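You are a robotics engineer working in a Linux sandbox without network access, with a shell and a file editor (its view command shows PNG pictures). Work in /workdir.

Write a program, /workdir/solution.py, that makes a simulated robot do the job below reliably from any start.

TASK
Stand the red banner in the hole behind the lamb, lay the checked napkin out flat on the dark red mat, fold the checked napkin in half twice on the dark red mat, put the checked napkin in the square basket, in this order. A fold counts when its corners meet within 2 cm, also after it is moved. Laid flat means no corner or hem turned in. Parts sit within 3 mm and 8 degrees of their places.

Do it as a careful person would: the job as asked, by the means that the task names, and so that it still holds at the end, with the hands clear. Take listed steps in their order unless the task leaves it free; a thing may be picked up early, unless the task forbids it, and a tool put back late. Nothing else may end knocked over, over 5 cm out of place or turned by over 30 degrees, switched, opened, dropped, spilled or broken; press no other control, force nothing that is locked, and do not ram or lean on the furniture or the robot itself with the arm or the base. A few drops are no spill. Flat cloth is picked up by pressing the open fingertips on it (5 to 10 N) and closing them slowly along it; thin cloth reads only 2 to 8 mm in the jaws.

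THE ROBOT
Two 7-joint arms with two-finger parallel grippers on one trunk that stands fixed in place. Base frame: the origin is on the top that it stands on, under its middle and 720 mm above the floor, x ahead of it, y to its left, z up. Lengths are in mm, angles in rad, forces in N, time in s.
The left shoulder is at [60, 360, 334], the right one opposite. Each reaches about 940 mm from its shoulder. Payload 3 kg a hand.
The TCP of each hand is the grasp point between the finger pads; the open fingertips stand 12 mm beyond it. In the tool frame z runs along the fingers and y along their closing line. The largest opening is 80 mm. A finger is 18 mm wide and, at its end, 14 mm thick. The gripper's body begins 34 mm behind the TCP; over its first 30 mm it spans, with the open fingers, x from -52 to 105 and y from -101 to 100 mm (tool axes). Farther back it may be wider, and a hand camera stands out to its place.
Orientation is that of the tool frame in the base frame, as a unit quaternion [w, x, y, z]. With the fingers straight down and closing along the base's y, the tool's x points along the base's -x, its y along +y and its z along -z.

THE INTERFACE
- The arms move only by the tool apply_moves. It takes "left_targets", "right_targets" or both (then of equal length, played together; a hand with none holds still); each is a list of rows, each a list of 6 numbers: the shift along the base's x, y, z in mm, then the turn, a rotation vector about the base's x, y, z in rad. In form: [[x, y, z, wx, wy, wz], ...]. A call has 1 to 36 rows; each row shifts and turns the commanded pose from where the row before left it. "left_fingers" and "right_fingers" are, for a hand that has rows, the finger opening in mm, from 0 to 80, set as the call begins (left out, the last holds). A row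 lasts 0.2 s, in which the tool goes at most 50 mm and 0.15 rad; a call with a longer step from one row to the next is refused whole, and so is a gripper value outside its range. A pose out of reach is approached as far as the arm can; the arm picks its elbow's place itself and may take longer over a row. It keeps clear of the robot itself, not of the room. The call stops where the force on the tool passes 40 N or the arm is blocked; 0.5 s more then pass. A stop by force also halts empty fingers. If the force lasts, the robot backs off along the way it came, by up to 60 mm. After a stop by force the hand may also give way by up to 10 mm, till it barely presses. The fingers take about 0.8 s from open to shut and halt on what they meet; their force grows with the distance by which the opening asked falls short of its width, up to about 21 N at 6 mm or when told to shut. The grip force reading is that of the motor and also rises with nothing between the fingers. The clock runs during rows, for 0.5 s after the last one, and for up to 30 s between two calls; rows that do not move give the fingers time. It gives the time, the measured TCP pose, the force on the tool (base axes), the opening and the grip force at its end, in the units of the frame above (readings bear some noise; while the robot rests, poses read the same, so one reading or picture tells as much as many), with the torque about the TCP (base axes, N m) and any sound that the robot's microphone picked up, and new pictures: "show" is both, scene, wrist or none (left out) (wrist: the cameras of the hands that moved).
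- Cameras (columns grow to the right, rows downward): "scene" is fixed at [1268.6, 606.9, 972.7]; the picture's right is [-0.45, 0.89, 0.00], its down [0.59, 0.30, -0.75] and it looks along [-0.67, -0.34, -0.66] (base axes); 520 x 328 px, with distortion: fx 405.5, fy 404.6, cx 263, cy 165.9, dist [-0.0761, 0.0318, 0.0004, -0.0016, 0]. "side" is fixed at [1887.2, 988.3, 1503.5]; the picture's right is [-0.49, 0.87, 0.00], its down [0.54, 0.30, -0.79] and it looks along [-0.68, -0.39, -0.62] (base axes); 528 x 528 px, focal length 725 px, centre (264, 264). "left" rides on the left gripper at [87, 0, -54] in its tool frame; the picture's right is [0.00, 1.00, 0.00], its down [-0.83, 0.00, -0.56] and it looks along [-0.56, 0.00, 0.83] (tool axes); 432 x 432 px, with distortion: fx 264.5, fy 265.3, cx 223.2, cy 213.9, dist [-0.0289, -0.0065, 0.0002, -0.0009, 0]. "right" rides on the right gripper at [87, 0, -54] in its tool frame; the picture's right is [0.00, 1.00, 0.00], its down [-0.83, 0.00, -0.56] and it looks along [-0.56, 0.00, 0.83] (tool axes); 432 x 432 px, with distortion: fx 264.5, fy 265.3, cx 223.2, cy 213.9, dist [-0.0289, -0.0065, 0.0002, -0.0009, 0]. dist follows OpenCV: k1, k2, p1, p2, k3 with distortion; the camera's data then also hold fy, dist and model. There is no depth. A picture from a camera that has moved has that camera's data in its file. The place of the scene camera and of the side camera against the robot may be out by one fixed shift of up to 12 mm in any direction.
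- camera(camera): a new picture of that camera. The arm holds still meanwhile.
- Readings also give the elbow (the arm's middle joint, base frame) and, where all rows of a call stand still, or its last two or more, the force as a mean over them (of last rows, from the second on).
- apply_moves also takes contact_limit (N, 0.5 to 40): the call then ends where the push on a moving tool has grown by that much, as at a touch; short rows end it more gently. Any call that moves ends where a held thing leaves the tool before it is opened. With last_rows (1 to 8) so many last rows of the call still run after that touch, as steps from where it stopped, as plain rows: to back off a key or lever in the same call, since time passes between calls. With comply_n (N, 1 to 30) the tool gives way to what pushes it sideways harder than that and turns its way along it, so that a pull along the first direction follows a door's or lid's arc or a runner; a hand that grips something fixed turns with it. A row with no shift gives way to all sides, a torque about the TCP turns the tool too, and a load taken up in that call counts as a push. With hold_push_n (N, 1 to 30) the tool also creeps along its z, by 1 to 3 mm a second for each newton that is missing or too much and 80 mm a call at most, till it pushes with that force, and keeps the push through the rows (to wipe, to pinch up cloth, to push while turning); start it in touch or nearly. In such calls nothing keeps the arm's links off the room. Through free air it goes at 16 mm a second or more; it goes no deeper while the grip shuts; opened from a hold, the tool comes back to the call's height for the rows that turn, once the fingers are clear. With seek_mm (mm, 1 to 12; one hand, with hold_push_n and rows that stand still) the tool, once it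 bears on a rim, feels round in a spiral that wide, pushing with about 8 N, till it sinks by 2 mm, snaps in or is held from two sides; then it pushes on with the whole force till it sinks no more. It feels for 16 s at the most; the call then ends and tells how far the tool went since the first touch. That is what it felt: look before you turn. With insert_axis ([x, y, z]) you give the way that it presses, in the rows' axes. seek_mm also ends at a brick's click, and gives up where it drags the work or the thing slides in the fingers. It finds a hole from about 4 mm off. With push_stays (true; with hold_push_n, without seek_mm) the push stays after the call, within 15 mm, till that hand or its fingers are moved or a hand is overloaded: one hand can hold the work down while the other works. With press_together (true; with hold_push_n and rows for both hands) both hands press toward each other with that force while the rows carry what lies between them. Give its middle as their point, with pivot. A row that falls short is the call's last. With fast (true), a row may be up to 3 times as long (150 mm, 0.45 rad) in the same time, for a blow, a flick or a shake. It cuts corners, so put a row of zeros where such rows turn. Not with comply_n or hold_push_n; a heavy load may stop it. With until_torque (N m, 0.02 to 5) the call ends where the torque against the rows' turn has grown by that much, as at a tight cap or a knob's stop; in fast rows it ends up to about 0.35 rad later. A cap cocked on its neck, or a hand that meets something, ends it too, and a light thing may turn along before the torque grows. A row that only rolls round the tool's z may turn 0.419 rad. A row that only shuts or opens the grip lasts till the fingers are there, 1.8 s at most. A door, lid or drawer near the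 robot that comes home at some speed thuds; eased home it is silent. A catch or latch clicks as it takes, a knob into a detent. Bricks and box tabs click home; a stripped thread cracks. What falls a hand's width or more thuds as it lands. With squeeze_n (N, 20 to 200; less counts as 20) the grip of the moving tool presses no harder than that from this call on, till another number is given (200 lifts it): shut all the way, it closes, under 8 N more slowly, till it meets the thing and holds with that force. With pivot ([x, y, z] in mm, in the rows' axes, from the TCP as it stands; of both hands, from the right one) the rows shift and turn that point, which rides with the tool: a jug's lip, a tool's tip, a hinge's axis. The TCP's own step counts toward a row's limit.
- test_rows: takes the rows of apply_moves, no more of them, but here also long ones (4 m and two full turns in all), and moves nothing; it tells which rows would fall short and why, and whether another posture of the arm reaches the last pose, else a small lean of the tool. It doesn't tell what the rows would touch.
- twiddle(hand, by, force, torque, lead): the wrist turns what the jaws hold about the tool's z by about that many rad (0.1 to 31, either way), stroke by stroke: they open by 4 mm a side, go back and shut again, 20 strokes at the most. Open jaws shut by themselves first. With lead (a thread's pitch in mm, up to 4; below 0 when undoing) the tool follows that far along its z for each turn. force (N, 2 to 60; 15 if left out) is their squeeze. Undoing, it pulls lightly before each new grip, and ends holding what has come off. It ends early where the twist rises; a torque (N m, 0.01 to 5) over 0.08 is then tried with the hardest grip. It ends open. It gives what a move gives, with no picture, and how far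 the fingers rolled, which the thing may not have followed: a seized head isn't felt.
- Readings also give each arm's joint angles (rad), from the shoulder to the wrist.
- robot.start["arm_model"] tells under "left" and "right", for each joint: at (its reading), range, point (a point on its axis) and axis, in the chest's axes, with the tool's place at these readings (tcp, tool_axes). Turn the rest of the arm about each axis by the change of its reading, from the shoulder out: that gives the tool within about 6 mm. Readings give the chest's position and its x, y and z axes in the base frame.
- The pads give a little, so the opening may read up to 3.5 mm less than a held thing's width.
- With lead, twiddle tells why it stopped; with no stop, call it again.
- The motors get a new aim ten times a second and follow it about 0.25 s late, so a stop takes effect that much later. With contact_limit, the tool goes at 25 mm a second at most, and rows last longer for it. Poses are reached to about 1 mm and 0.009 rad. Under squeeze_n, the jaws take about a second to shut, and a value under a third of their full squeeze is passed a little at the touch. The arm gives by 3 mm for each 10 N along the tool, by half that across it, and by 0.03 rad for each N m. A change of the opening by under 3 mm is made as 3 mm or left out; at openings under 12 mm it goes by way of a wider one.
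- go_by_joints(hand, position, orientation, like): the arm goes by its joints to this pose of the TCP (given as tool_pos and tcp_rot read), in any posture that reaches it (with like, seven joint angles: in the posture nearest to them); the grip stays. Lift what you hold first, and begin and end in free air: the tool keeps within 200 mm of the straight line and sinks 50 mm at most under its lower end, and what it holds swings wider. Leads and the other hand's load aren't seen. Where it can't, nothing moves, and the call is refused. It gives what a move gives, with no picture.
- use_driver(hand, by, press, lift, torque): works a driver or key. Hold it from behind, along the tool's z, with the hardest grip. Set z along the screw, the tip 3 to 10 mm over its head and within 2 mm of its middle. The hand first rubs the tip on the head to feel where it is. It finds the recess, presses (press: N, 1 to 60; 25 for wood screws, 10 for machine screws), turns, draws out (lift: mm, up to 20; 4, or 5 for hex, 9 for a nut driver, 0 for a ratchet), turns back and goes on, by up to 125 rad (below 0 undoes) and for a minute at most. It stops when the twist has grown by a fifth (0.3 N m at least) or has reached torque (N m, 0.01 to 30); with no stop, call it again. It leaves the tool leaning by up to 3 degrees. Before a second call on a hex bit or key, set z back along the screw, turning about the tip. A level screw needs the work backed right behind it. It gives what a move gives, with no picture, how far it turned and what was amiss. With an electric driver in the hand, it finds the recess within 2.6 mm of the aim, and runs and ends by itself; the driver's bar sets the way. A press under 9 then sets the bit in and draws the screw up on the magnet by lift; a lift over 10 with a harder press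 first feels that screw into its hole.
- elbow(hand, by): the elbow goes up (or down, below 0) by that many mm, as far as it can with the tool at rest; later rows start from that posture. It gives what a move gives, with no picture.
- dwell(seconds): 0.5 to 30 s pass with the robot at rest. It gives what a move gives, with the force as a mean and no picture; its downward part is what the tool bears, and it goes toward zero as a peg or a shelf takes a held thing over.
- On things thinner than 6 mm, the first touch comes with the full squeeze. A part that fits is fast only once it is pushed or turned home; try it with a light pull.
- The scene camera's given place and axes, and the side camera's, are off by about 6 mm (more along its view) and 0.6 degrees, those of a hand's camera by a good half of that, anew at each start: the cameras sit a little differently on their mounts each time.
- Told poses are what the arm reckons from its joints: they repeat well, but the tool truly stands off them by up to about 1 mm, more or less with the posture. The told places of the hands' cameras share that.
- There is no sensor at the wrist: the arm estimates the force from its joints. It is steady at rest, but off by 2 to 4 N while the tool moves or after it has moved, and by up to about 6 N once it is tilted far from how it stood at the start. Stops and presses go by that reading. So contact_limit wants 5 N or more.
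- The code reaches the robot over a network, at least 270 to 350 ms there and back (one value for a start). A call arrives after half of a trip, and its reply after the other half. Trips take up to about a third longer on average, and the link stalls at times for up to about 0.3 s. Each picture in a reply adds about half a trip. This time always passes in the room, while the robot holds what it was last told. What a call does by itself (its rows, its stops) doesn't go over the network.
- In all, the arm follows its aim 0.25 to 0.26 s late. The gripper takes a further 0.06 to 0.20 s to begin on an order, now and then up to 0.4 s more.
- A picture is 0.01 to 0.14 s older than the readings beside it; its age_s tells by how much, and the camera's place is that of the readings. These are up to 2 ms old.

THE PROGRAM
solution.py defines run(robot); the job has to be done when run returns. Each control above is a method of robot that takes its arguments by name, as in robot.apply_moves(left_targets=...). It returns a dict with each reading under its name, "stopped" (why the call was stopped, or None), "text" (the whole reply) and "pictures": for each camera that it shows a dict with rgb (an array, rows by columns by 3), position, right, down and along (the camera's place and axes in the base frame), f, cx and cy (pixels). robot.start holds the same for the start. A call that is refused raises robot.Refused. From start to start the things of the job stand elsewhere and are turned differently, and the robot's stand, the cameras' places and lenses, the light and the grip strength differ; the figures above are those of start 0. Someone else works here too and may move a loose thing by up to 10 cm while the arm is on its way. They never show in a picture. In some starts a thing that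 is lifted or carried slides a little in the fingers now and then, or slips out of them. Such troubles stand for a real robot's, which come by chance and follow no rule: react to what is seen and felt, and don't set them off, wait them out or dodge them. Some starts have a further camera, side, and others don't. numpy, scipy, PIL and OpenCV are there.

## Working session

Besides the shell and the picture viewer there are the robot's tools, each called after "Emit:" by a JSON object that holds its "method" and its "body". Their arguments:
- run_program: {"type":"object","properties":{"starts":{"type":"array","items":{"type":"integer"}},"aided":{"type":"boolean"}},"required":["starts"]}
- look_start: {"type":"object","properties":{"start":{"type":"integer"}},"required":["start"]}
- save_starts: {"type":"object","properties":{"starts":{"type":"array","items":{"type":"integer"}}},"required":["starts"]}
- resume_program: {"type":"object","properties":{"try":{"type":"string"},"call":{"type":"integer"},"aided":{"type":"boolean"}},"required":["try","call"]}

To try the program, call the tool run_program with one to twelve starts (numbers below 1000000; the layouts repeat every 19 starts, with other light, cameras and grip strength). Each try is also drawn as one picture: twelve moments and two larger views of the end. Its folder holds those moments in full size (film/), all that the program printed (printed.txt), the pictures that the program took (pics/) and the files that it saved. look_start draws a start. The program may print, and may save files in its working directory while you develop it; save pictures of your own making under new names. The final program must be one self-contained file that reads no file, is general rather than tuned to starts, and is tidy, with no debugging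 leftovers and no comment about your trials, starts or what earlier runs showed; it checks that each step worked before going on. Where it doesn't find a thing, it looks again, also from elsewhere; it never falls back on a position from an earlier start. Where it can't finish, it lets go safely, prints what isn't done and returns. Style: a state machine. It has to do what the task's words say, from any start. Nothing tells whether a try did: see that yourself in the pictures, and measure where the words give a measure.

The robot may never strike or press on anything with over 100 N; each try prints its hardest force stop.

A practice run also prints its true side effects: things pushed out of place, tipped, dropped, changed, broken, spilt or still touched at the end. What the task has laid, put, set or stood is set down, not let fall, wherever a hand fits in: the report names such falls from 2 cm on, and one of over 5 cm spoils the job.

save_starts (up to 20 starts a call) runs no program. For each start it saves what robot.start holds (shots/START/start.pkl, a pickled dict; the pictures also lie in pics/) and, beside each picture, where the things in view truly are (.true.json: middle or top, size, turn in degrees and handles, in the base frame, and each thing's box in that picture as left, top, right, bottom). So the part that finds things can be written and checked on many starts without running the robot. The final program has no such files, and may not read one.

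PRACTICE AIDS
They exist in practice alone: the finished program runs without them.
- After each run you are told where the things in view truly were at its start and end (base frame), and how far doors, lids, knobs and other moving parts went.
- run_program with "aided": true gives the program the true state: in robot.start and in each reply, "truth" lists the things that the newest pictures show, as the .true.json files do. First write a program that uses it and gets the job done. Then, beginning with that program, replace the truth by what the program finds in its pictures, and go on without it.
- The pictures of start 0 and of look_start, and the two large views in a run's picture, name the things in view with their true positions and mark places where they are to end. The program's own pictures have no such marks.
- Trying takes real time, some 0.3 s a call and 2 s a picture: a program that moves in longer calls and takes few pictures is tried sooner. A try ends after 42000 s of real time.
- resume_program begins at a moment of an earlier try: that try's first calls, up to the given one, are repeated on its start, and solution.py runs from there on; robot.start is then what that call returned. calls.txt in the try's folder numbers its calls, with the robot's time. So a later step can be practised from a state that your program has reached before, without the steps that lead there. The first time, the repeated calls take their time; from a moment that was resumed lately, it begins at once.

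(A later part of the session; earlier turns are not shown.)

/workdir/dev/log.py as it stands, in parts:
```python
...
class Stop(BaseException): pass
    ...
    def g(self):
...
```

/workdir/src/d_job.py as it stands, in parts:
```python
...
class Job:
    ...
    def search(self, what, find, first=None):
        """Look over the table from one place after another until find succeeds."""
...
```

Emit:
{"method": "run_program", "body": {"starts": [466,467,468,469,470,471,472,473,474,475,481,484], "aided": true}}

```text
start 466: the program ran to its end; ended at 557 s after 172 calls; force stops 0; side effects: none; picture: runs/242_start466/film.png
truly, at the start (base frame, mm): plaster lamb middle [241.0, 214.0, 40.0], turned 162.0 degrees; easter banner middle [447.0, 212.0, 73.0], turned -98.0 degrees; checked napkin middle [599.0, 322.0, 11.0], its own corners [[504.0, 440.0, 1.0], [507.0, 224.0, 1.0], [690.0, 192.0, 1.0], [683.0, 427.0, 1.0]], 48% lying open; dark red mat top [405.0, -152.0, 4.0], turned -91.0 degrees; square basket top [361.0, 413.0, 5.0], turned -90.0 degrees; banner block middle [451.0, 239.0, 12.0], turned -98.0 degrees; square basket middle [361.0, 413.0, 15.0], turned -90.0 degrees; dark red mat middle [405.0, -152.0, 2.0], turned -91.0 degrees; dye bowl middle [290.0, 750.0, 80.0], turned 0.0 degrees; white egg middle [546.0, 742.0, 71.0], turned 0.0 degrees; white egg middle [494.0, 794.0, 71.0], turned 0.0 degrees; boiled egg tray middle [520.0, 820.0, 50.0], turned 90.0 degrees; white egg middle [546.0, 846.0, 71.0], turned 0.0 degrees
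truly, at the end (base frame, mm): plaster lamb middle [241.0, 215.0, 40.0], turned 162.0 degrees; easter banner middle [307.0, 187.0, 71.0], turned -33.0 degrees; checked napkin middle [347.0, 406.0, 12.0], its own corners [[287.0, 333.0, 6.0], [286.0, 328.0, 13.0], [292.0, 326.0, 7.0], [295.0, 329.0, 7.0]], 26% lying open; dark red mat top [405.0, -152.0, 4.0], turned -91.0 degrees; square basket top [362.0, 412.0, 5.0], turned -90.0 degrees; small t-shirt middle [369.0, -584.0, 52.0], its own corners (two of the hem, then the upper outer ends) [[479.0, -559.0, 55.0], [476.0, -634.0, 49.0], [397.0, -651.0, 51.0], [400.0, -521.0, 52.0]], the middle of its top edge [480.0, -582.0, 51.0], 29% lying open; folded t-shirt middle [376.0, -582.0, 31.0], turned -89.0 degrees; banner block middle [452.0, 238.0, 12.0], turned -98.0 degrees; folded t-shirt middle [387.0, -589.0, 10.0], turned -91.0 degrees; square basket middle [362.0, 412.0, 15.0], turned -90.0 degrees
bring_basket: stopped in row 10 (left hand): the held thing left the tool
return_basket: stopped in row 5 (left hand): the held thing left the tool
The job is done.
seek plan [0.48] fetc [0.76] spre [1.00] tidy [1.00] fold [0.52/5,8] fold [0.27/23(-8,-14,0)(-16,-17,0)(-8,-16,3)] nip_ [0.26/7 g9] brin [0.26/7 g9] brin lay_ Ur [0.25/12 g3] [0.25/12] retu [0.26/11(-3,-8,1)(-6,-6,1)(-5,1,7)] retu [0.26/11(-4,-8,1)(-7,-5,1)(-5,1,7)] t=557 real 919

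start 467: the program ran to its end; ended at 483 s after 151 calls; force stops 0; side effects: none; picture: runs/242_start467/film.png
truly, at the start (base frame, mm): plaster lamb middle [214.0, 226.0, 40.0], turned 154.0 degrees; easter banner middle [355.0, 222.0, 73.0], turned -94.0 degrees; checked napkin middle [599.0, 322.0, 11.0], its own corners [[504.0, 440.0, 1.0], [507.0, 224.0, 1.0], [690.0, 192.0, 1.0], [683.0, 427.0, 1.0]], 48% lying open; dark red mat top [414.0, -150.0, 4.0], turned -90.0 degrees; square basket top [361.0, 413.0, 5.0], turned -90.0 degrees; square basket middle [361.0, 413.0, 15.0], turned -90.0 degrees; dark red mat middle [414.0, -150.0, 2.0], turned -90.0 degrees; banner block middle [357.0, 249.0, 12.0], turned -94.0 degrees; white egg middle [546.0, 742.0, 71.0], turned 0.0 degrees; white egg middle [494.0, 794.0, 71.0], turned 0.0 degrees; dye bowl middle [290.0, 750.0, 80.0], turned 0.0 degrees
truly, at the end (base frame, mm): plaster lamb middle [214.0, 226.0, 40.0], turned 154.0 degrees; easter banner middle [275.0, 188.0, 71.0], turned -42.0 degrees; checked napkin middle [351.0, 405.0, 13.0], its own corners [[278.0, 349.0, 6.0], [276.0, 342.0, 23.0], [290.0, 339.0, 28.0], [287.0, 342.0, 7.0]], 25% lying open; dark red mat top [414.0, -150.0, 4.0], turned -90.0 degrees; square basket top [360.0, 412.0, 5.0], turned -90.0 degrees; small t-shirt middle [369.0, -584.0, 52.0], its own corners (two of the hem, then the upper outer ends) [[479.0, -559.0, 55.0], [476.0, -634.0, 49.0], [397.0, -651.0, 51.0], [400.0, -521.0, 52.0]], the middle of its top edge [480.0, -582.0, 51.0], 29% lying open; folded t-shirt middle [376.0, -582.0, 31.0], turned -89.0 degrees; folded t-shirt middle [387.0, -589.0, 10.0], turned -91.0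 degrees; banner block middle [357.0, 249.0, 12.0], turned -94.0 degrees; square basket middle [360.0, 412.0, 15.0], turned -90.0 degrees
The job is done.
seek plan Ul [0.48] fetc [0.77] spre [0.99] tidy [0.99] fold [0.52/4,9] fold Ur [0.27/25(-13,-21,0)(-16,-13,5)(-11,-16,4)] nip_ [0.26/11 g11] brin lay_ [0.26/28 g6] [0.26/28] retu [0.25/27(-7,-9,1)(-10,-12,22)(-7,2,17)] t=482 real 844

start 468: the program ran to its end; ended at 506 s after 164 calls; force stops 0; side effects: none; picture: runs/242_start468/film.png
truly, at the start (base frame, mm): plaster lamb middle [257.0, 237.0, 40.0], turned 166.0 degrees; easter banner middle [459.0, 201.0, 73.0], turned -88.0 degrees; checked napkin middle [599.0, 322.0, 11.0], its own corners [[504.0, 440.0, 1.0], [507.0, 224.0, 1.0], [690.0, 192.0, 1.0], [683.0, 427.0, 1.0]], 48% lying open; dark red mat top [417.0, -155.0, 4.0], turned -90.0 degrees; square basket top [361.0, 413.0, 5.0], turned -90.0 degrees; banner block middle [457.0, 228.0, 12.0], turned -87.0 degrees; square basket middle [361.0, 413.0, 15.0], turned -90.0 degrees; white egg middle [546.0, 742.0, 71.0], turned 0.0 degrees; dye bowl middle [290.0, 750.0, 80.0], turned 0.0 degrees; dark red mat middle [417.0, -155.0, 2.0], turned -90.0 degrees; white egg middle [494.0, 794.0, 71.0], turned 0.0 degrees; boiled egg tray middle [520.0, 820.0, 50.0], turned 90.0 degrees; white egg middle [546.0, 846.0, 71.0], turned 0.0 degrees
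truly, at the end (base frame, mm): plaster lamb middle [257.0, 237.0, 40.0], turned 166.0 degrees; easter banner middle [325.0, 214.0, 71.0], turned -29.0 degrees; checked napkin middle [353.0, 406.0, 14.0], its own corners [[296.0, 329.0, 6.0], [289.0, 338.0, 6.0], [298.0, 331.0, 16.0], [297.0, 333.0, 10.0]], 25% lying open; dark red mat top [417.0, -155.0, 4.0], turned -90.0 degrees; square basket top [363.0, 409.0, 5.0], turned -90.0 degrees; small t-shirt middle [369.0, -584.0, 52.0], its own corners (two of the hem, then the upper outer ends) [[479.0, -559.0, 55.0], [476.0, -634.0, 49.0], [397.0, -651.0, 51.0], [400.0, -521.0, 52.0]], the middle of its top edge [480.0, -582.0, 51.0], 29% lying open; folded t-shirt middle [376.0, -582.0, 31.0], turned -89.0 degrees; banner block middle [458.0, 228.0, 12.0], turned -88.0 degrees; folded t-shirt middle [387.0, -589.0, 10.0], turned -91.0 degrees; square basket middle [363.0, 409.0, 15.0], turned -90.0 degrees
The job is done.
seek plan [0.48] fetc [0.73] spre Ul [0.99] tidy [0.99] fold [0.51/5,9] fold Ur [0.27/19(-6,-18,0)(-11,-13,1)(1,-8,3)] nip_ [0.26/10 g9] brin lay_ [0.25/23 g14] nip_ [0.25/13 g4] [0.25/13] retu [0.25/15(4,-1,4)(2,-2,10)(9,7,0)] t=506 real 874

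start 469: the program ran to its end; ended at 514 s after 159 calls; force stops 0; side effects: none; picture: runs/242_start469/film.png
truly, at the start (base frame, mm): plaster lamb middle [285.0, 226.0, 40.0], turned -171.0 degrees; easter banner middle [445.0, 206.0, 73.0], turned -69.0 degrees; checked napkin middle [599.0, 322.0, 11.0], its own corners [[504.0, 440.0, 1.0], [507.0, 224.0, 1.0], [690.0, 192.0, 1.0], [683.0, 427.0, 1.0]], 48% lying open; dark red mat top [447.0, -157.0, 4.0], turned -90.0 degrees; square basket top [361.0, 413.0, 5.0], turned -90.0 degrees; square basket middle [361.0, 413.0, 15.0], turned -90.0 degrees; dark red mat middle [447.0, -157.0, 2.0], turned -90.0 degrees; banner block middle [435.0, 232.0, 12.0], turned -69.0 degrees; dye bowl middle [290.0, 750.0, 80.0], turned 0.0 degrees; white egg middle [546.0, 742.0, 71.0], turned 0.0 degrees
truly, at the end (base frame, mm): plaster lamb middle [286.0, 226.0, 40.0], turned -171.0 degrees; easter banner middle [355.0, 223.0, 71.0], turned -21.0 degrees; checked napkin middle [351.0, 407.0, 14.0], its own corners [[273.0, 349.0, 9.0], [287.0, 341.0, 10.0], [287.0, 344.0, 12.0], [289.0, 344.0, 8.0]], 24% lying open; dark red mat top [447.0, -157.0, 4.0], turned -90.0 degrees; square basket top [360.0, 410.0, 5.0], turned -90.0 degrees; small t-shirt middle [369.0, -584.0, 52.0], its own corners (two of the hem, then the upper outer ends) [[479.0, -559.0, 55.0], [476.0, -634.0, 49.0], [397.0, -651.0, 51.0], [400.0, -521.0, 52.0]], the middle of its top edge [480.0, -582.0, 51.0], 29% lying open; folded t-shirt middle [376.0, -582.0, 31.0], turned -89.0 degrees; banner block middle [437.0, 231.0, 12.0], turned -70.0 degrees; folded t-shirt middle [387.0, -589.0, 10.0], turned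 -91.0 degrees; square basket middle [360.0, 410.0, 15.0], turned -90.0 degrees; dark red mat middle [447.0, -157.0, 2.0], turned -90.0 degrees
The job is done.
seek plan [0.48] fetc [0.73] spre [1.00] tidy [1.00] fold [0.52/4,9] fold [0.28/24(-8,-22,0)(-12,-21,1)(-9,-22,4)] nip_ [0.27/18 g18] nip_ [0.26/22 g11] brin lay_ Ur [0.24/16 g4] [0.24/16] retu [0.24/17(-5,-16,-1)(-5,-14,3)(-8,-14,1)] t=514 real 888

start 470: the program ran to its end; ended at 512 s after 159 calls; force stops 0; side effects: none; picture: runs/242_start470/film.png
truly, at the start (base frame, mm): plaster lamb middle [251.0, 217.0, 40.0], turned -159.0 degrees; easter banner middle [406.0, 202.0, 73.0], turned -100.0 degrees; checked napkin middle [599.0, 322.0, 11.0], its own corners [[504.0, 440.0, 1.0], [507.0, 224.0, 1.0], [690.0, 192.0, 1.0], [683.0, 427.0, 1.0]], 48% lying open; dark red mat top [420.0, -154.0, 4.0], turned -91.0 degrees; square basket top [361.0, 413.0, 5.0], turned -90.0 degrees; banner block middle [411.0, 229.0, 12.0], turned -100.0 degrees; dark red mat middle [420.0, -154.0, 2.0], turned -91.0 degrees; white egg middle [546.0, 742.0, 71.0], turned 0.0 degrees; square basket middle [361.0, 413.0, 15.0], turned -90.0 degrees; white egg middle [494.0, 794.0, 71.0], turned 0.0 degrees; dye bowl middle [290.0, 750.0, 80.0], turned 0.0 degrees; boiled egg tray middle [520.0, 820.0, 50.0], turned 90.0 degrees; white egg middle [546.0, 846.0, 71.0], turned 0.0 degrees
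truly, at the end (base frame, mm): plaster lamb middle [251.0, 217.0, 40.0], turned -159.0 degrees; easter banner middle [316.0, 221.0, 71.0], turned -26.0 degrees; checked napkin middle [354.0, 405.0, 12.0], its own corners [[290.0, 342.0, 17.0], [298.0, 333.0, 10.0], [293.0, 336.0, 8.0], [291.0, 336.0, 6.0]], 24% lying open; dark red mat top [420.0, -154.0, 4.0], turned -91.0 degrees; square basket top [362.0, 414.0, 5.0], turned -90.0 degrees; small t-shirt middle [369.0, -584.0, 52.0], its own corners (two of the hem, then the upper outer ends) [[479.0, -559.0, 55.0], [476.0, -634.0, 49.0], [397.0, -651.0, 51.0], [400.0, -521.0, 52.0]], the middle of its top edge [480.0, -582.0, 51.0], 29% lying open; folded t-shirt middle [376.0, -582.0, 31.0], turned -89.0 degrees; banner block middle [410.0, 228.0, 12.0], turned -99.0 degrees; folded t-shirt middle [387.0, -589.0, 10.0], turned -91.0 degrees; square basket middle [362.0, 414.0, 15.0], turned -90.0 degrees
The job is done.
seek plan [0.48] fetc [0.73] spre Ul [0.99] smoo [1.00] tidy [1.00] fold [0.53/5,11] fold [0.29/25(-9,-9,0)(-16,-20,1)(-9,-19,3)] nip_ [0.27/9 g7] brin lay_ [0.25/15 g8] [0.25/15] retu [0.24/14(-6,-1,-11)(-6,-3,-9)(-9,-8,-7)] t=512 real 885

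start 471: the program ran to its end; ended at 519 s after 162 calls; force stops 0; side effects: none; picture: runs/242_start471/film.png
truly, at the start (base frame, mm): plaster lamb middle [286.0, 211.0, 40.0], turned -159.0 degrees; easter banner middle [460.0, 209.0, 73.0], turned -105.0 degrees; checked napkin middle [599.0, 322.0, 11.0], its own corners [[504.0, 440.0, 1.0], [507.0, 224.0, 1.0], [690.0, 192.0, 1.0], [683.0, 427.0, 1.0]], 48% lying open; dark red mat top [432.0, -155.0, 4.0], turned -90.0 degrees; square basket top [361.0, 413.0, 5.0], turned -90.0 degrees; square basket middle [361.0, 413.0, 15.0], turned -90.0 degrees; banner block middle [467.0, 235.0, 12.0], turned -105.0 degrees; dark red mat middle [432.0, -155.0, 2.0], turned -90.0 degrees; white egg middle [546.0, 742.0, 71.0], turned 0.0 degrees; white egg middle [494.0, 794.0, 71.0], turned 0.0 degrees; dye bowl middle [290.0, 750.0, 80.0], turned 0.0 degrees
truly, at the end (base frame, mm): plaster lamb middle [286.0, 211.0, 40.0], turned -159.0 degrees; easter banner middle [352.0, 215.0, 71.0], turned -26.0 degrees; checked napkin middle [350.0, 401.0, 14.0], its own corners [[287.0, 343.0, 11.0], [280.0, 333.0, 25.0], [275.0, 340.0, 14.0], [293.0, 340.0, 7.0]], 25% lying open; dark red mat top [432.0, -155.0, 4.0], turned -90.0 degrees; square basket top [362.0, 409.0, 5.0], turned -90.0 degrees; small t-shirt middle [369.0, -584.0, 52.0], its own corners (two of the hem, then the upper outer ends) [[479.0, -559.0, 55.0], [476.0, -634.0, 49.0], [397.0, -651.0, 51.0], [400.0, -521.0, 52.0]], the middle of its top edge [480.0, -582.0, 51.0], 29% lying open; banner block middle [466.0, 235.0, 12.0], turned -105.0 degrees; folded t-shirt middle [376.0, -582.0, 31.0], turned -89.0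 degrees; folded t-shirt middle [387.0, -589.0, 10.0], turned -91.0 degrees; square basket middle [362.0, 409.0, 15.0], turned -90.0 degrees; dark red mat middle [432.0, -155.0, 2.0], turned -90.0 degrees
bring_basket: stopped in row 8 (left hand): the held thing left the tool
The job is done.
seek plan [0.48] fetc [0.75] spre [0.99] tidy [0.98] fold [0.53/7,9] fold Ur [0.27/21(-12,-18,0)(-18,-11,0)(-11,-15,3)] nip_ [0.27/18 g7] brin [0.27/18 g8] brin lay_ [0.25/23 g5] [0.25/23] retu [0.25/23(-3,-6,-4)(-3,12,3)(-10,7,14)] t=518 real 880

start 472: the program ran to its end; ended at 540 s after 179 calls; force stops 0; side effects: none; picture: runs/242_start472/film.png
truly, at the start (base frame, mm): plaster lamb middle [229.0, 228.0, 40.0], turned -163.0 degrees; easter banner middle [341.0, 224.0, 73.0], turned -95.0 degrees; checked napkin middle [599.0, 322.0, 11.0], its own corners [[504.0, 440.0, 1.0], [507.0, 224.0, 1.0], [690.0, 192.0, 1.0], [683.0, 427.0, 1.0]], 48% lying open; dark red mat top [404.0, -149.0, 4.0], turned -91.0 degrees; square basket top [361.0, 413.0, 5.0], turned -90.0 degrees; white egg middle [546.0, 742.0, 71.0], turned 0.0 degrees; square basket middle [361.0, 413.0, 15.0], turned -90.0 degrees; white egg middle [494.0, 794.0, 71.0], turned 0.0 degrees; dye bowl middle [290.0, 750.0, 80.0], turned 0.0 degrees; dark red mat middle [404.0, -149.0, 2.0], turned -91.0 degrees; boiled egg tray middle [520.0, 820.0, 50.0], turned 90.0 degrees; white egg middle [546.0, 846.0, 71.0], turned 0.0 degrees
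truly, at the end (base frame, mm): plaster lamb middle [228.0, 228.0, 40.0], turned -163.0 degrees; easter banner middle [295.0, 229.0, 71.0], turned -29.0 degrees; checked napkin middle [349.0, 408.0, 8.0], its own corners [[282.0, 330.0, 6.0], [287.0, 332.0, 10.0], [289.0, 331.0, 8.0], [288.0, 330.0, 6.0]], 27% lying open; dark red mat top [404.0, -149.0, 4.0], turned -91.0 degrees; square basket top [361.0, 411.0, 5.0], turned -90.0 degrees; small t-shirt middle [369.0, -584.0, 52.0], its own corners (two of the hem, then the upper outer ends) [[479.0, -559.0, 55.0], [476.0, -634.0, 49.0], [397.0, -651.0, 51.0], [400.0, -521.0, 52.0]], the middle of its top edge [480.0, -582.0, 51.0], 29% lying open; folded t-shirt middle [376.0, -582.0, 31.0], turned -89.0 degrees; folded t-shirt middle [387.0, -589.0, 10.0], turned -91.0 degrees; banner block middle [341.0, 252.0, 12.0], turned -93.0 degrees; square basket middle [361.0, 411.0, 15.0], turned -90.0 degrees
return_basket: stopped in row 13 (left hand): the held thing left the tool
return_basket: stopped in row 24 (left hand): the held thing left the tool
return_basket: stopped in row 24 (left hand): the held thing left the tool
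The job is done.
seek plan Ul [0.48] fetc [0.74] spre [1.00] tidy [1.00] fold [0.52/5,9] fold [0.28/22(-7,-8,0)(-13,-18,1)(-4,-14,5)] nip_ [0.27/9 g5] brin lay_ Ur [0.26/9 g3] [0.26/9] retu [0.27/6(1,-4,0)(2,-5,3)(2,-4,5)] retu [0.26/7(3,-3,0)(5,-4,2)(6,-1,4)] retu [0.27/7(-1,-5,0)(0,-6,2)(2,-5,4)] retu [0.27/7(0,-6,0)(1,-7,2)(2,-5,4)] t=540 real 879

start 473: the program ran to its end; ended at 495 s after 153 calls; force stops 0; side effects: none; picture: runs/242_start473/film.png
truly, at the start (base frame, mm): plaster lamb middle [267.0, 217.0, 40.0], turned -179.0 degrees; easter banner middle [392.0, 206.0, 73.0], turned -73.0 degrees; checked napkin middle [599.0, 322.0, 11.0], its own corners [[504.0, 440.0, 1.0], [507.0, 224.0, 1.0], [690.0, 192.0, 1.0], [683.0, 427.0, 1.0]], 48% lying open; dark red mat top [424.0, -152.0, 4.0], turned -92.0 degrees; square basket top [361.0, 413.0, 5.0], turned -90.0 degrees; square basket middle [361.0, 413.0, 15.0], turned -90.0 degrees; white egg middle [546.0, 742.0, 71.0], turned 0.0 degrees; dye bowl middle [290.0, 750.0, 80.0], turned 0.0 degrees; white egg middle [494.0, 794.0, 71.0], turned 0.0 degrees; dark red mat middle [424.0, -152.0, 2.0], turned -92.0 degrees; banner block middle [383.0, 232.0, 12.0], turned -73.0 degrees; boiled egg tray middle [520.0, 820.0, 50.0], turned 90.0 degrees; white egg middle [546.0, 846.0, 71.0], turned 0.0 degrees
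truly, at the end (base frame, mm): plaster lamb middle [267.0, 217.0, 40.0], turned -179.0 degrees; easter banner middle [336.0, 204.0, 71.0], turned -27.0 degrees; checked napkin middle [344.0, 417.0, 12.0], its own corners [[287.0, 342.0, 9.0], [289.0, 341.0, 10.0], [287.0, 342.0, 11.0], [285.0, 345.0, 12.0]], 24% lying open; dark red mat top [424.0, -152.0, 4.0], turned -92.0 degrees; square basket top [359.0, 412.0, 5.0], turned -90.0 degrees; small t-shirt middle [369.0, -584.0, 52.0], its own corners (two of the hem, then the upper outer ends) [[479.0, -559.0, 55.0], [476.0, -634.0, 49.0], [397.0, -651.0, 51.0], [400.0, -521.0, 52.0]], the middle of its top edge [480.0, -582.0, 51.0], 29% lying open; folded t-shirt middle [376.0, -582.0, 31.0], turned -89.0 degrees; folded t-shirt middle [387.0, -589.0, 10.0], turned -91.0 degrees; banner block middle [383.0, 232.0, 12.0], turned -73.0 degrees; square basket middle [359.0, 412.0, 15.0], turned -90.0 degrees
The job is done.
seek plan [0.48] fetc [0.74] spre Ul [0.99] tidy [1.00] fold [0.52/5,9] fold Ur [0.28/20(-4,-13,0)(-11,-16,2)(-5,-18,4)] nip_ [0.26/7 g5] brin lay_ [0.25/7 g7] [0.25/7] retu [0.24/6(3,2,3)(0,0,2)(-1,-2,1)] t=494 real 859

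start 474: the program ran to its end; ended at 514 s after 169 calls; force stops 0; side effects: none; picture: runs/242_start474/film.png
truly, at the start (base frame, mm): plaster lamb middle [271.0, 226.0, 40.0], turned 153.0 degrees; easter banner middle [408.0, 218.0, 73.0], turned -81.0 degrees; checked napkin middle [599.0, 322.0, 11.0], its own corners [[504.0, 440.0, 1.0], [507.0, 224.0, 1.0], [690.0, 192.0, 1.0], [683.0, 427.0, 1.0]], 48% lying open; dark red mat top [406.0, -148.0, 4.0], turned -91.0 degrees; square basket top [361.0, 413.0, 5.0], turned -90.0 degrees; square basket middle [361.0, 413.0, 15.0], turned -90.0 degrees; white egg middle [546.0, 742.0, 71.0], turned 0.0 degrees; banner block middle [404.0, 245.0, 12.0], turned -81.0 degrees; white egg middle [494.0, 794.0, 71.0], turned 0.0 degrees; dye bowl middle [290.0, 750.0, 80.0], turned 0.0 degrees; boiled egg tray middle [520.0, 820.0, 50.0], turned 90.0 degrees; white egg middle [546.0, 846.0, 71.0], turned 0.0 degrees; dark red mat middle [406.0, -148.0, 2.0], turned -91.0 degrees
truly, at the end (base frame, mm): plaster lamb middle [270.0, 225.0, 40.0], turned 153.0 degrees; easter banner middle [333.0, 190.0, 71.0], turned -33.0 degrees; checked napkin middle [344.0, 413.0, 13.0], its own corners [[284.0, 346.0, 16.0], [290.0, 340.0, 11.0], [285.0, 338.0, 7.0], [295.0, 346.0, 8.0]], 24% lying open; dark red mat top [406.0, -148.0, 4.0], turned -91.0 degrees; square basket top [360.0, 414.0, 5.0], turned -90.0 degrees; small t-shirt middle [369.0, -584.0, 52.0], its own corners (two of the hem, then the upper outer ends) [[479.0, -559.0, 55.0], [476.0, -634.0, 49.0], [397.0, -651.0, 51.0], [400.0, -521.0, 52.0]], the middle of its top edge [480.0, -582.0, 51.0], 29% lying open;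 folded t-shirt middle [376.0, -582.0, 31.0], turned -89.0 degrees; banner block middle [404.0, 244.0, 12.0], turned -81.0 degrees; folded t-shirt middle [387.0, -589.0, 10.0], turned -91.0 degrees; square basket middle [360.0, 414.0, 15.0], turned -90.0 degrees
return_basket: stopped in row 17 (left hand): the held thing left the tool
The job is done.
seek plan [0.48] fetc [0.77] spre [1.00] tidy [1.00] fold [0.51/7,10] fold [0.27/21(-7,-16,0)(-14,-14,0)(-11,-18,5)] nip_ [0.26/12 g14] nip_ [0.26/12 g9] brin lay_ Ur [0.25/13 g2] [0.25/13] retu [0.25/14(6,-9,-8)(-6,-6,-9)(-1,-10,-5)] retu [0.24/14(0,-11,-8)(-8,-1,-9)(-6,-6,-5)] t=514 real 886

start 475: the program ran to its end; ended at 485 s after 151 calls; force stops 0; side effects: none; picture: runs/242_start475/film.png
truly, at the start (base frame, mm): plaster lamb middle [226.0, 230.0, 40.0], turned 152.0 degrees; easter banner middle [435.0, 214.0, 73.0], turned -84.0 degrees; checked napkin middle [599.0, 322.0, 11.0], its own corners [[504.0, 440.0, 1.0], [507.0, 224.0, 1.0], [690.0, 192.0, 1.0], [683.0, 427.0, 1.0]], 48% lying open; dark red mat top [447.0, -151.0, 4.0], turned -90.0 degrees; square basket top [361.0, 413.0, 5.0], turned -90.0 degrees; square basket middle [361.0, 413.0, 15.0], turned -90.0 degrees; banner block middle [432.0, 241.0, 12.0], turned -84.0 degrees; white egg middle [546.0, 742.0, 71.0], turned 0.0 degrees; dark red mat middle [447.0, -151.0, 2.0], turned -90.0 degrees; dye bowl middle [290.0, 750.0, 80.0], turned 0.0 degrees; white egg middle [494.0, 794.0, 71.0], turned 0.0 degrees
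truly, at the end (base frame, mm): plaster lamb middle [226.0, 230.0, 40.0], turned 152.0 degrees; easter banner middle [288.0, 194.0, 71.0], turned -36.0 degrees; checked napkin middle [348.0, 402.0, 15.0], its own corners [[284.0, 339.0, 17.0], [297.0, 330.0, 7.0], [292.0, 334.0, 9.0], [298.0, 335.0, 6.0]], 23% lying open; dark red mat top [447.0, -151.0, 4.0], turned -90.0 degrees; square basket top [361.0, 412.0, 5.0], turned -90.0 degrees; small t-shirt middle [369.0, -584.0, 52.0], its own corners (two of the hem, then the upper outer ends) [[479.0, -559.0, 55.0], [476.0, -634.0, 49.0], [397.0, -651.0, 51.0], [400.0, -521.0, 52.0]], the middle of its top edge [480.0, -582.0, 51.0], 29% lying open; folded t-shirt middle [376.0, -582.0, 31.0], turned -89.0 degrees; banner block middle [431.0, 241.0, 12.0], turned -83.0 degrees; folded t-shirt middle [387.0, -589.0, 10.0], turned -91.0 degrees; square basket middle [361.0, 412.0, 15.0], turned -90.0 degrees; dark red mat middle [447.0, -151.0, 2.0], turned -90.0 degrees
The job is done.
seek plan [0.48] fetc [0.74] spre [1.00] tidy [1.00] fold [0.51/5,12] fold Ur [0.26/22(-8,-16,0)(-13,-14,0)(-9,-19,4)] nip_ [0.26/14 g8] brin lay_ [0.23/19 g12] [0.23/19] retu [0.23/19(-4,-14,-11)(-5,-8,-8)(-9,-13,-10)] t=485 real 841

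start 481: the program ran to its end; ended at 510 s after 161 calls; force stops 0; side effects: none; picture: runs/242_start481/film.png
truly, at the start (base frame, mm): plaster lamb middle [268.0, 437.0, 40.0], turned 177.0 degrees; easter banner middle [476.0, 413.0, 73.0], turned -57.0 degrees; checked napkin middle [599.0, 522.0, 11.0], its own corners [[504.0, 640.0, 1.0], [507.0, 424.0, 1.0], [690.0, 392.0, 1.0], [683.0, 627.0, 1.0]], 48% lying open; dark red mat top [394.0, 46.0, 4.0], turned -91.0 degrees; square basket top [361.0, 613.0, 5.0], turned -90.0 degrees; banner block middle [462.0, 436.0, 12.0], turned -57.0 degrees; dark red mat middle [394.0, 46.0, 2.0], turned -91.0 degrees; square basket middle [361.0, 613.0, 15.0], turned -90.0 degrees
truly, at the end (base frame, mm): plaster lamb middle [268.0, 437.0, 40.0], turned 177.0 degrees; easter banner middle [340.0, 441.0, 71.0], turned 15.0 degrees; checked napkin middle [351.0, 603.0, 13.0], its own corners [[277.0, 542.0, 12.0], [293.0, 532.0, 8.0], [292.0, 534.0, 8.0], [284.0, 534.0, 7.0]], 25% lying open; dark red mat top [394.0, 46.0, 4.0], turned -91.0 degrees; square basket top [362.0, 609.0, 5.0], turned -89.0 degrees; small t-shirt middle [369.0, -384.0, 52.0], its own corners (two of the hem, then the upper outer ends) [[479.0, -361.0, 55.0], [476.0, -435.0, 49.0], [397.0, -451.0, 51.0], [400.0, -322.0, 52.0]], the middle of its top edge [480.0, -382.0, 49.0], 28% lying open; folded t-shirt middle [376.0, -382.0, 31.0], turned -89.0 degrees; folded t-shirt middle [387.0, -389.0, 10.0], turned -91.0 degrees; banner block middle [462.0, 436.0, 12.0], turned -57.0 degrees; dark red mat middle [394.0, 46.0, 2.0], turned -91.0 degrees
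The job is done.
seek plan [0.48] fetc [0.75] spre [1.00] tidy [1.00] fold [0.52/4,9] fold Ul [0.28/27(-6,-11,0)(-13,-24,1)(-7,-21,3)] nip_ [0.28/15 g14] nip_ [0.28/14 g11] brin lay_ Ur [0.25/17 g12] [0.25/17] retu [0.25/19(-8,-7,-5)(-8,-15,-4)(-10,-16,-4)] t=510 real 942

start 484: the program ran to its end; ended at 522 s after 164 calls; force stops 0; side effects: none; picture: runs/242_start484/film.png
truly, at the start (base frame, mm): plaster lamb middle [278.0, 445.0, 40.0], turned 171.0 degrees; easter banner middle [438.0, 410.0, 73.0], turned -93.0 degrees; checked napkin middle [599.0, 522.0, 11.0], its own corners [[504.0, 640.0, 1.0], [507.0, 424.0, 1.0], [690.0, 392.0, 1.0], [683.0, 627.0, 1.0]], 48% lying open; dark red mat top [394.0, 48.0, 4.0], turned -92.0 degrees; square basket top [361.0, 613.0, 5.0], turned -90.0 degrees; banner block middle [439.0, 437.0, 12.0], turned -93.0 degrees; dark red mat middle [394.0, 48.0, 2.0], turned -92.0 degrees; square basket middle [361.0, 613.0, 15.0], turned -90.0 degrees
truly, at the end (base frame, mm): plaster lamb middle [278.0, 445.0, 40.0], turned 171.0 degrees; easter banner middle [347.0, 448.0, 71.0], turned 21.0 degrees; checked napkin middle [350.0, 608.0, 14.0], its own corners [[277.0, 545.0, 6.0], [289.0, 534.0, 9.0], [292.0, 539.0, 6.0], [283.0, 539.0, 8.0]], 26% lying open; dark red mat top [394.0, 48.0, 4.0], turned -92.0 degrees; square basket top [361.0, 612.0, 5.0], turned -90.0 degrees; small t-shirt middle [369.0, -384.0, 52.0], its own corners (two of the hem, then the upper outer ends) [[479.0, -360.0, 55.0], [476.0, -435.0, 49.0], [397.0, -451.0, 51.0], [400.0, -322.0, 52.0]], the middle of its top edge [480.0, -382.0, 49.0], 28% lying open; folded t-shirt middle [376.0, -382.0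, 31.0], turned -89.0 degrees; folded t-shirt middle [387.0, -389.0, 10.0], turned -91.0 degrees; banner block middle [440.0, 436.0, 12.0], turned -93.0 degrees; dark red mat middle [394.0, 48.0, 2.0], turned -92.0 degrees
The job is done.
seek plan [0.48] fetc [0.77] spre [1.00] tidy [1.00] fold [0.52/5,9] fold Ul [0.29/31(-8,-12,0)(-16,-26,2)(-11,-23,3)] nip_ [0.27/21 g13] nip_ [0.27/18 g9] brin lay_ Ur [0.25/14 g11] Ul [0.25/14] retu [0.26/17(-6,-6,2)(-6,-15,0)(-11,-12,3)] t=522 real 962
```

```bash
cd /workdir && cat > dev/al.py <<'EOF'
import glob,re,sys,numpy as np,collections
A=collections.defaultdict(list);NB=[];NM=[]
for d in sorted(glob.glob('/workdir/runs/*_start*')):
    n=int(d.split('/')[-1][:3])
    if not int(sys.argv[1])<=n<=int(sys.argv[2]): continue
    try: L=open(d+'/printed.txt').read()
    except: continue
    L=re.sub(r' U[lr]','',L)
    m=re.search(r'lay_ \[\S+/(\d+) g(-?\d+)\]',L)
    if m and 'seek' in L: A[n].append('%s/%s'%(m[1],m[2]))
    i=L.find('lay_') if 'lay_' in L else len(L)
    for X,T in ((NM,L[:i]),(NB,L[i:])):
        for m in re.finditer(r'(?=/(\d+) g(-?\d+)\] nip_ \[\S+/(\d+) g(-?\d+)\])',T): X.append('%s>%s'%(m[1],m[3]))
for n in A: print(n,'%.1f'%np.mean([int(a.split('/')[0]) for a in A[n]]),*sorted(A[n],key=lambda a:int(a.split('/')[0])))
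print('mat',*NM);print('basket',*NB)
EOF
python3 dev/al.py 165 242; ls tmp | grep -E 'src_|final_' | tr '\n' ' '
```

```text
170 17.2 10/5 13/8 13/4 13/6 15/5 17/9 17/9 18/6 22/4 34/31
173 14.5 11/6 13/9 13/12 16/9 17/10 17/9
174 16.5 11/5 12/6 12/4 13/12 13/4 13/5 19/7 20/14 24/12 28/10
176 27.0 18/6 36/15
177 14.8 11/5 12/5 12/7 13/2 13/5 14/7 15/10 15/10 16/6 17/8 18/6 21/9
178 36.0 36/6
179 16.4 7/4 12/7 13/11 13/6 15/16 15/6 15/13 17/8 22/9 24/8 27/7
181 23.0 19/13 25/4 25/-1
182 13.2 9/11 10/6 12/4 12/8 13/9 13/6 14/9 16/7 20/7
208 14.9 8/9 9/6 10/5 11/4 12/1 12/11 15/8 16/8 18/7 18/5 19/15 31/21
218 14.6 7/6 10/2 11/4 12/3 12/4 13/1 13/7 15/14 16/8 16/11 18/7 32/25
222 15.2 8/5 9/6 11/9 11/6 12/1 12/5 14/12 15/8 17/7 19/5 24/8 31/12
223 14.9 5/4 9/6 10/8 10/3 11/8 12/5 12/8 13/3 13/5 23/5 24/13 37/31
233 14.2 12/8 12/6 13/3 13/6 13/7 13/12 13/4 16/7 17/4 17/2 17/5
242 16.3 7/7 9/3 12/3 13/2 14/11 15/8 16/4 17/12 19/12 23/14 23/5 28/6
mat 14>10 13>12 15>14 14>13 14>13 16>14 14>12 16>12 14>12 14>13 11>13 9>5 13>11 16>15 20>18 24>23 20>20 41>40 30>34 16>16 11>12 21>24 18>22 12>12 15>14 21>18
basket 34>18 13>13 11>12 15>12 15>14 17>12 12>11 13>12 21>25 13>10 16>22 12>10 14>11 18>19 15>10 36>37 37>37 15>15 13>16 16>15 15>18 15>19 19>20 20>18 19>17 31>10 19>17 32>16 15>15 24>26 37>15 23>13
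final_180.py final_208.py src_070 src_087 src_095 src_106 src_114 src_130 src_136 src_148 src_161 src_167 src_170 src_174 src_179 src_180 src_181_tow src_208 src_218 src_222 src_223 src_233 src_242 
```

```bash
cd /workdir && grep -l -i 'pat\b\|pat_\|pat(' dev/*.py tmp/src_*/d_job.py; grep -il 'pat' runs/*/printed.txt | tr '\n' ' '; for s in 467 471 468; do sed -n '/== take_open_edge/,/== inspect_basket/p' runs/242_start$s/log.txt | cut -c1-64 | grep -v ' r \[' | sed 's/ j[-0-9.]*//; s/^ *//' | tr '\n' ';' | cut -c1-1100; echo; done; cat dev/nv.py | head -30
```

```text
dev/c3.py
dev/cu.py
dev/cu2.py
dev/cv.py
dev/e21.py
dev/np.py
dev/st.py
dev/t11.py
dev/t17.py
dev/tk.py
dev/tr.py
dev/x26.py
dev/x33.py
dev/x59.py
dev/x60.py
dev/x64.py
dev/x67.py
tmp/src_087/d_job.py
tmp/src_095/d_job.py
tmp/src_106/d_job.py
runs/005_start1/printed.txt runs/005_start3/printed.txt runs/005_start6/printed.txt runs/029_start6/printed.txt runs/029_start9/printed.txt runs/033_start113/printed.txt runs/036_start113/printed.txt runs/043_start114/printed.txt runs/048_start124/printed.txt runs/051_start114/printed.txt runs/072_start114/printed.txt runs/073_start114/printed.txt runs/082_start130/printed.txt runs/082_start131/printed.txt runs/082_start132/printed.txt runs/082_start133/printed.txt runs/082_start134/printed.txt runs/082_start135/printed.txt runs/082_start136/printed.txt runs/082_start137/printed.txt runs/082_start138/printed.txt runs/082_start139/printed.txt runs/082_start140/printed.txt runs/082_start141/printed.txt runs/086_start150/printed.txt runs/090_start169/printed.txt runs/092_start169/printed.txt runs/121_start211/printed.txt runs/122_start211/printed.txt runs/159_start254/printed.txt runs/168_start272/printed.txt runs/169_start272/printed.txt runs/188_start390/printed.txt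 runs/189_start374/printed.txt runs/190_start371/printed.txt runs/191_start366/printed.txt runs/200_start390/printed.txt runs/201_start374/printed.txt runs/202_start371/printed.txt runs/203_start366/printed.txt == take_open_edge after call 113;#114 t368 l [423.9, -123.9, 68.4] F[-1, -1, -2] w79.7 ;#115 t370 l [372.7, -127.8, 48.5] F[0, -1, -1] w58.8 ;#116 t373 l [371.8, -128.5, 16.9] F[1, -1, 0] w58.8 ;#117 t376 l [371.9, -128.4, 17.0] F[0, 0, 0] w2.6 ;#118 t377 l [372.4, -128.2, 20.9] F[0, -1, -1] w2.6 ;#119 t379 l [371.9, -128.4, 23.4] F[0, -1, 0] w2.6 ;#125 t394 l [372.3, -129.7, 32.9] F[0, -1, -1] w2.6 | r ;#126 t398 l [471.2, -30.0, 205.0] F[0, -1, -1] w2.6 | r ;#132 t418 l [520.9, 31.4, 26.3] F[1, -3, 1] w2.6 ;#133 t420 l [520.7, 31.2, 25.0] F[1, -3, -1] w44.2 ;#134 t422 l [520.6, 31.0, 68.8] F[0, -2, -1] w44.2 ;== check_corners after call 134;#136 t429 l [676.2, 29.2, 210.8] F[0, -1, -1] w79.9 ;nap Q28 c1=503,36,28 top39 rel3,2,1 (-7,-8,1)(-10,-13,23)(;#137 t432 l [559.9, 33.2, 68.2] F[0, -1, 0] w79.9 ;seen share 0.243 box [157. 155.] sides [(156, 13, 110, 5), (1;== inspect_basket after call 137;

== take_open_edge after call 124;#125 t398 l [418.2, -124.7, 68.0] F[-2, 0, 0] w80.0 ;#126 t400 l [366.8, -130.8, 47.7] F[0, -1, -1] w53.9 ;#127 t403 l [367.8, -132.9, 17.3] F[-1, 0, 1] w53.9 ;#128 t406 l [367.7, -132.6, 17.3] F[-1, 0, -1] w2.6 ;#129 t408 l [367.5, -132.6, 20.8] F[-3, -2, -2] w2.6 ;#130 t410 l [367.7, -132.6, 23.3] F[1, -2, 0] w2.6 ;#136 t429 l [368.5, -134.1, 33.6] F[0, -2, -3] w2.6 | r ;#137 t434 l [466.3, -34.2, 204.8] F[-1, -1, -3] w2.6 | r;#143 t453 l [517.5, 29.5, 27.0] F[0, -1, 1] w2.6 ;#144 t455 l [517.4, 29.4, 25.9] F[0, -1, 0] w43.5 ;#145 t456 l [517.3, 29.6, 69.5] F[1, -2, -2] w43.5 ;== check_corners after call 145;#147 t464 l [672.2, 28.6, 210.8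] F[1, -2, -1] w79.5 ;nap Q23 c1=493,30,29 top42 rel3,2,1 (-3,-6,-3)(-3,13,3)(-1;#148 t467 l [546.9, 32.8, 68.7] F[-1, -1, 0] w79.5 ;seen share 0.248 box [157. 160.] sides [(147, 12, 133, 11), (;== inspect_basket after call 148;

== take_open_edge after call 117;#118 t370 l [421.5, -130.4, 67.9] F[-1, 1, 0] w79.9 ;#119 t373 l [370.5, -129.4, 48.0] F[1, 2, 0] w58.1 ;#120 t376 l [372.2, -128.0, 17.3] F[0, 1, 1] w58.1 ;#121 t379 l [372.2, -127.8, 17.3] F[0, 0, 0] w2.2 ;#122 t380 l [371.9, -127.7, 20.9] F[1, 1, 0] w2.2 ;#123 t383 l [371.9, -128.4, 23.2] F[0, 0, 1] w2.2 ;#129 t397 l [372.2, -129.2, 33.3] F[-1, 1, -1] w2.2 | r ;#136 t422 l [524.5, 26.5, 26.6] F[-2, 1, 3] w2.2 ;#137 t423 l [524.1, 26.8, 25.5] F[-1, 1, 2] w44.0 ;#138 t425 l [523.9, 27.1, 69.4] F[0, 0, 0] w44.0 ;== check_corners after call 138;#140 t432 l [678.5, 25.0, 210.7] F[0, 1, 1] w79.9 ;nap Q23 c1=517,29,10 top35 rel3,2,1 (10,4,3)(10,6,11)(21,1;#141 t435 l [571.1, 8.4, 68.2] F[0, -1, 2] w79.9 ;seen share 0.235 box [155. 156.] sides [(151, 5, 80, -5), (15;== nip_corners after call 141;#142 t438 l [571.5, 8.6, 68.1] F[-1, 2, 2] w79.9 ;#143 t440 l [518.0, 17.5, 53.0] F[2, 0, 0] w37.8 ;#144 t442 l [517.7, 18.2, 23.4] F[0, 1, 2] w37.8 ;#145 t445 l [517.8, 18.1, 23.1] F[0, 1, 1] w2.4 ;#146 t446 l [517.5, 18.1, 26.9] F[1, 2, -1] w2.4 ;#147 t448 l [517

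# nv.py size RUN:starts ... : close views of the nips (before/after), true corners, tips, finger places
from k import *
import re
ims=[]; S=int(sys.argv[1]); sl=sys.argv[2]
for a in sys.argv[3:]:
  a=a.split(':'); run=int(a[0])
  for s in (map(int,a[1].split(',')) if len(a)>1 else starts(run)):
    k=K(run,s); L=open('/workdir/runs/%03d_start%d/log.txt'%(run,s)).read()
    calls={int(m[1]):(np.array(eval(m[2])),float(m[3])) for m in re.finditer(r'#(\d+) t\d+ l (\[.*?\]) F\[.*?\] w([\d.]+)',L)}
    sel=[(n,q) for n,st,q in k.keep if st in ('nip_corners','inspect_basket','draw_into_basket','check_corners') and 'left' in q['pictures'] and 140<q['pictures']['left']['position'][2]<160]
    for n,q in eval('sel[%s]'%sl):
        v=View(q,k.white,k.err); t=thing(q,'checked napkin'); C=np.array(t['own_corners'])
        P=Plan(v,at(C.mean(0),C[:,2].min()),80,1/3); im=u8(P.rgb*0.9); px=lambda p: tuple(((p[:2]-P.low)*3).astype(int).tolist())
        for p,col in zip(C,((0,255,0),(0,0,255),(0,255,255),(255,255,0))): cv2.circle(im,px(p),5,col,-1)
        y=v.tool_rotation[:2,1]; y/=norm(y); x=left_of(y)
        low=[calls[c] for c in range(n+1,n+4) if c in calls and calls[c][0][2]<30 and calls[c][1]>20]
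        if low:
            p,w=low[0]
            for sg in (1,-1): cv2.polylines(im,[np.array([px(p[:2]+sg*y*b+x*c) for b,c in ((w/2,-9),(w/2,9),(w/2+14,9),(w/2+14,-9))])],True,(255,0,255),2)
        im=cv2.warpAffine(im[::-1].copy(),cv2.getRotationMatrix2D((240,240),45,1),(480,480))[50:430,50:430]
        im=cv2.resize(im,(S,S),interpolation=cv2.INTER_AREA)
        cv2.putText(im,'%d:%d #%d Q%d'%(run,s,n,max(norm(p-r) for p in C for r in C)),(3,14),0,0.45,(0,255,255),1); ims.append(im)
sheet(ims,1400//(S+4))
```

```bash
cd /workdir && for r in 188_start390 189_start374 190_start371 191_start366 200_start390 201_start374 202_start371 203_start366 168_start272 159_start254; do echo $r $(cat runs/$r/printed.txt | tr '\n' ' ' | sed 's/nap //g; s/c1=[-0-9,]* //g; s/rel3,2,1 //g' | cut -c1-330); done; cat dev/k.py; grep -n 'def sheet' -A8 dev/*.py | head -14
```

```text
188_start390 hang 0.13 Q21 top233 (1,-2,-7)(-1,1,-5)(-3,7,12) free 0.22 Q21 top46 (-2,-4,-2)(-8,-5,4)(-1,4,18) pat45,7,0 0.25 Q28 top37 (-8,-8,0)(-11,-1,8)(2,13,15) pat45,6,50 0.25 Q30 top36 (-13,-16,0)(-16,-6,8)(-4,8,18) t=412 real 116
189_start374 hang 0.15 Q30 top231 (-3,3,8)(-2,-1,8)(-11,5,28) free 0.23 Q19 top42 (-8,-8,0)(-6,-13,1)(-15,-5,12) pat45,7,0 0.24 Q55 top59 (-14,-11,0)(-12,-22,2)(34,-13,28) pat45,6,50 0.24 Q35 top36 (-15,-12,0)(-13,-22,2)(21,-12,6) t=535 real 174
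190_start371 hang 0.14 Q15 top230 (1,-6,1)(-3,4,12)(0,1,7) free 0.22 Q22 top49 (-7,-11,0)(-17,-14,4)(-18,-4,6) pat45,7,0 0.23 Q21 top45 (-10,-13,0)(-15,-11,3)(-20,-8,3) pat45,6,50 0.24 Q25 top31 (-11,-14,0)(-17,-14,5)(-22,-12,5) t=416 real 120
191_start366 hang 0.13 Q28 top225 (3,-10,-4)(-1,-1,-7)(-8,8,16) free 0.25 Q48 top63 (0,-7,-7)(-5,-2,-4)(-12,-5,40) pat45,7,0 0.26 Q76 top83 (-5,-8,-6)(-10,-3,-4)(28,-30,57) pat45,6,50 0.26 Q39 top38 (-6,-8,-5)(-12,-2,-5)(16,-27,8) t=423 real 165
200_start390 hang 0.13 Q21 top233 (1,-2,-7)(-1,1,-5)(-3,7,12) down 0.18 Q20 top62 (-1,0,-6)(-1,2,-4)(2,6,13) Traceback (most recent call last): File "solution.py", line 1541, in run if 'resume' in DEV: DEV['resume'](job) ~~~~~~~~~~~~~^^^^^ File "solution.py", line 1448, in resume exp(job) ~~~^^^^^
201_start374 hang 0.15 Q30 top231 (-3,3,8)(-2,-1,8)(-11,5,28) down 0.14 Q30 top57 (1,4,8)(-1,2,8)(-1,13,28) Traceback (most recent call last): File "solution.py", line 1541, in run if 'resume' in DEV: DEV['resume'](job) ~~~~~~~~~~~~~^^^^^ File "solution.py", line 1448, in resume exp(job) ~~~^^^^^ F
202_start371 hang 0.14 Q15 top230 (1,-6,1)(-3,4,12)(0,1,7) down 0.14 Q16 top57 (-4,-5,0)(1,6,11)(1,1,5) Traceback (most recent call last): File "solution.py", line 1541, in run if 'resume' in DEV: DEV['resume'](job) ~~~~~~~~~~~~~^^^^^ File "solution.py", line 1448, in resume exp(job) ~~~^^^^^ File
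203_start366 hang 0.13 Q28 top225 (3,-10,-4)(-1,-1,-7)(-8,8,16) down 0.14 Q29 top52 (-4,-8,-3)(-1,1,-6)(-5,6,23) Traceback (most recent call last): File "solution.py", line 1541, in run if 'resume' in DEV: DEV['resume'](job) ~~~~~~~~~~~~~^^^^^ File "solution.py", line 1448, in resume exp(job) ~~~^^^^
168_start272 start [342. 115. 25.] blunt 0.5 ideal [339. 123.] pat (12, 17, 1) F2 [340. 117. 20.] blunt 0.9 ideal [337. 123.] ^^^^^^^^^^^ File "solution.py", line 1423, in pat arms.follow({LEFT: [(at(c.ideal + i __pycache__ dev mk.sh pics runs shots solution.py src start0 tmp c.inward, h), None) for i, h in ((55, 26), (inset, 22), (inset, z))]}, step=[6, 4, 1]) ~~~~~~~~~~~^^^^^^^^^^^^^^^^^^^
159_start254 start Q9 (-2,-5) (-5,-8) (-6,-7) u-v 2 turn -1 top22 Traceback (most recent call last): File "solution.py", line 1492, in run if 'resume' in DEV: DEV['resume'](job) ~~~~~~~~~~~~~^^^^^ File "solution.py", line 1406, in resume exp(job) ~~~^^^^^ File "solution.py", line 1415, in exp sel
import pickle,glob,sys
import os
if os.path.exists("/workdir/tmp/m.png") and "keep" not in os.environ: os.remove("/workdir/tmp/m.png")
for f in sorted(glob.glob('/workdir/src/[a-z]_*.py')): exec(open(f).read())
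np.set_printoptions(precision=1,suppress=True,linewidth=200)
class K:
    def __init__(s,run,start):
        s.white,s.err,mat,s.keep=pickle.load(open('/workdir/runs/%03d_start%d/keep.pkl'%(run,start),'rb')); s.err=s.err if s.err.ndim>1 else np.array([s.err,np.zeros(3)]); s.mat=None if mat is None else Box(mat)
    def reps(s,state): return [q for n,st,q in s.keep if st==state and 'left' in q['pictures']]
    def views(s,state): return [View(q,s.white,s.err) for q in s.reps(state)]
    def call(s,c): return [View(q,s.white,s.err) for n,st,q in s.keep if n==c][0]
def starts(run): return sorted(int(f.split('start')[1].split('/')[0]) for f in glob.glob('/workdir/runs/%03d_*/keep.pkl'%run))
def thing(q,name):
    for t in q.get('truth',[]):
        if t['name']==name and 'centre' in t: return t
def hcat(ims):
    H=max(i.shape[0] for i in ims); return np.hstack([cv2.copyMakeBorder(i,0,H-i.shape[0],0,4,0) for i in ims])
def vcat(ims):
    W=max(i.shape[1] for i in ims); return np.vstack([cv2.copyMakeBorder(i,0,4,0,W-i.shape[1],0) for i in ims])
def u8(rgb,t=None):
    im=np.ascontiguousarray(np.clip(rgb*160,0,255).astype(np.uint8)[...,::-1])
    if t is not None: cv2.putText(im,str(t),(3,14),0,0.5,(0,255,255),1)
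    return im
def sheet(ims,cols,k=1,out='/workdir/tmp/m.png'):
    im=vcat([hcat(ims[i:i+cols]) for i in range(0,len(ims),cols)]); cv2.imwrite(out,cv2.resize(im,None,fx=k,fy=k,interpolation=cv2.INTER_AREA if k<1 else cv2.INTER_CUBIC))
dev/k.py:24:def sheet(ims,cols,k=1,out='/workdir/tmp/m.png'):
dev/k.py-25-    im=vcat([hcat(ims[i:i+cols]) for i in range(0,len(ims),cols)]); cv2.imwrite(out,cv2.resize(im,None,fx=k,fy=k,interpolation=cv2.INTER_AREA if k<1 else cv2.INTER_CUBIC))
```

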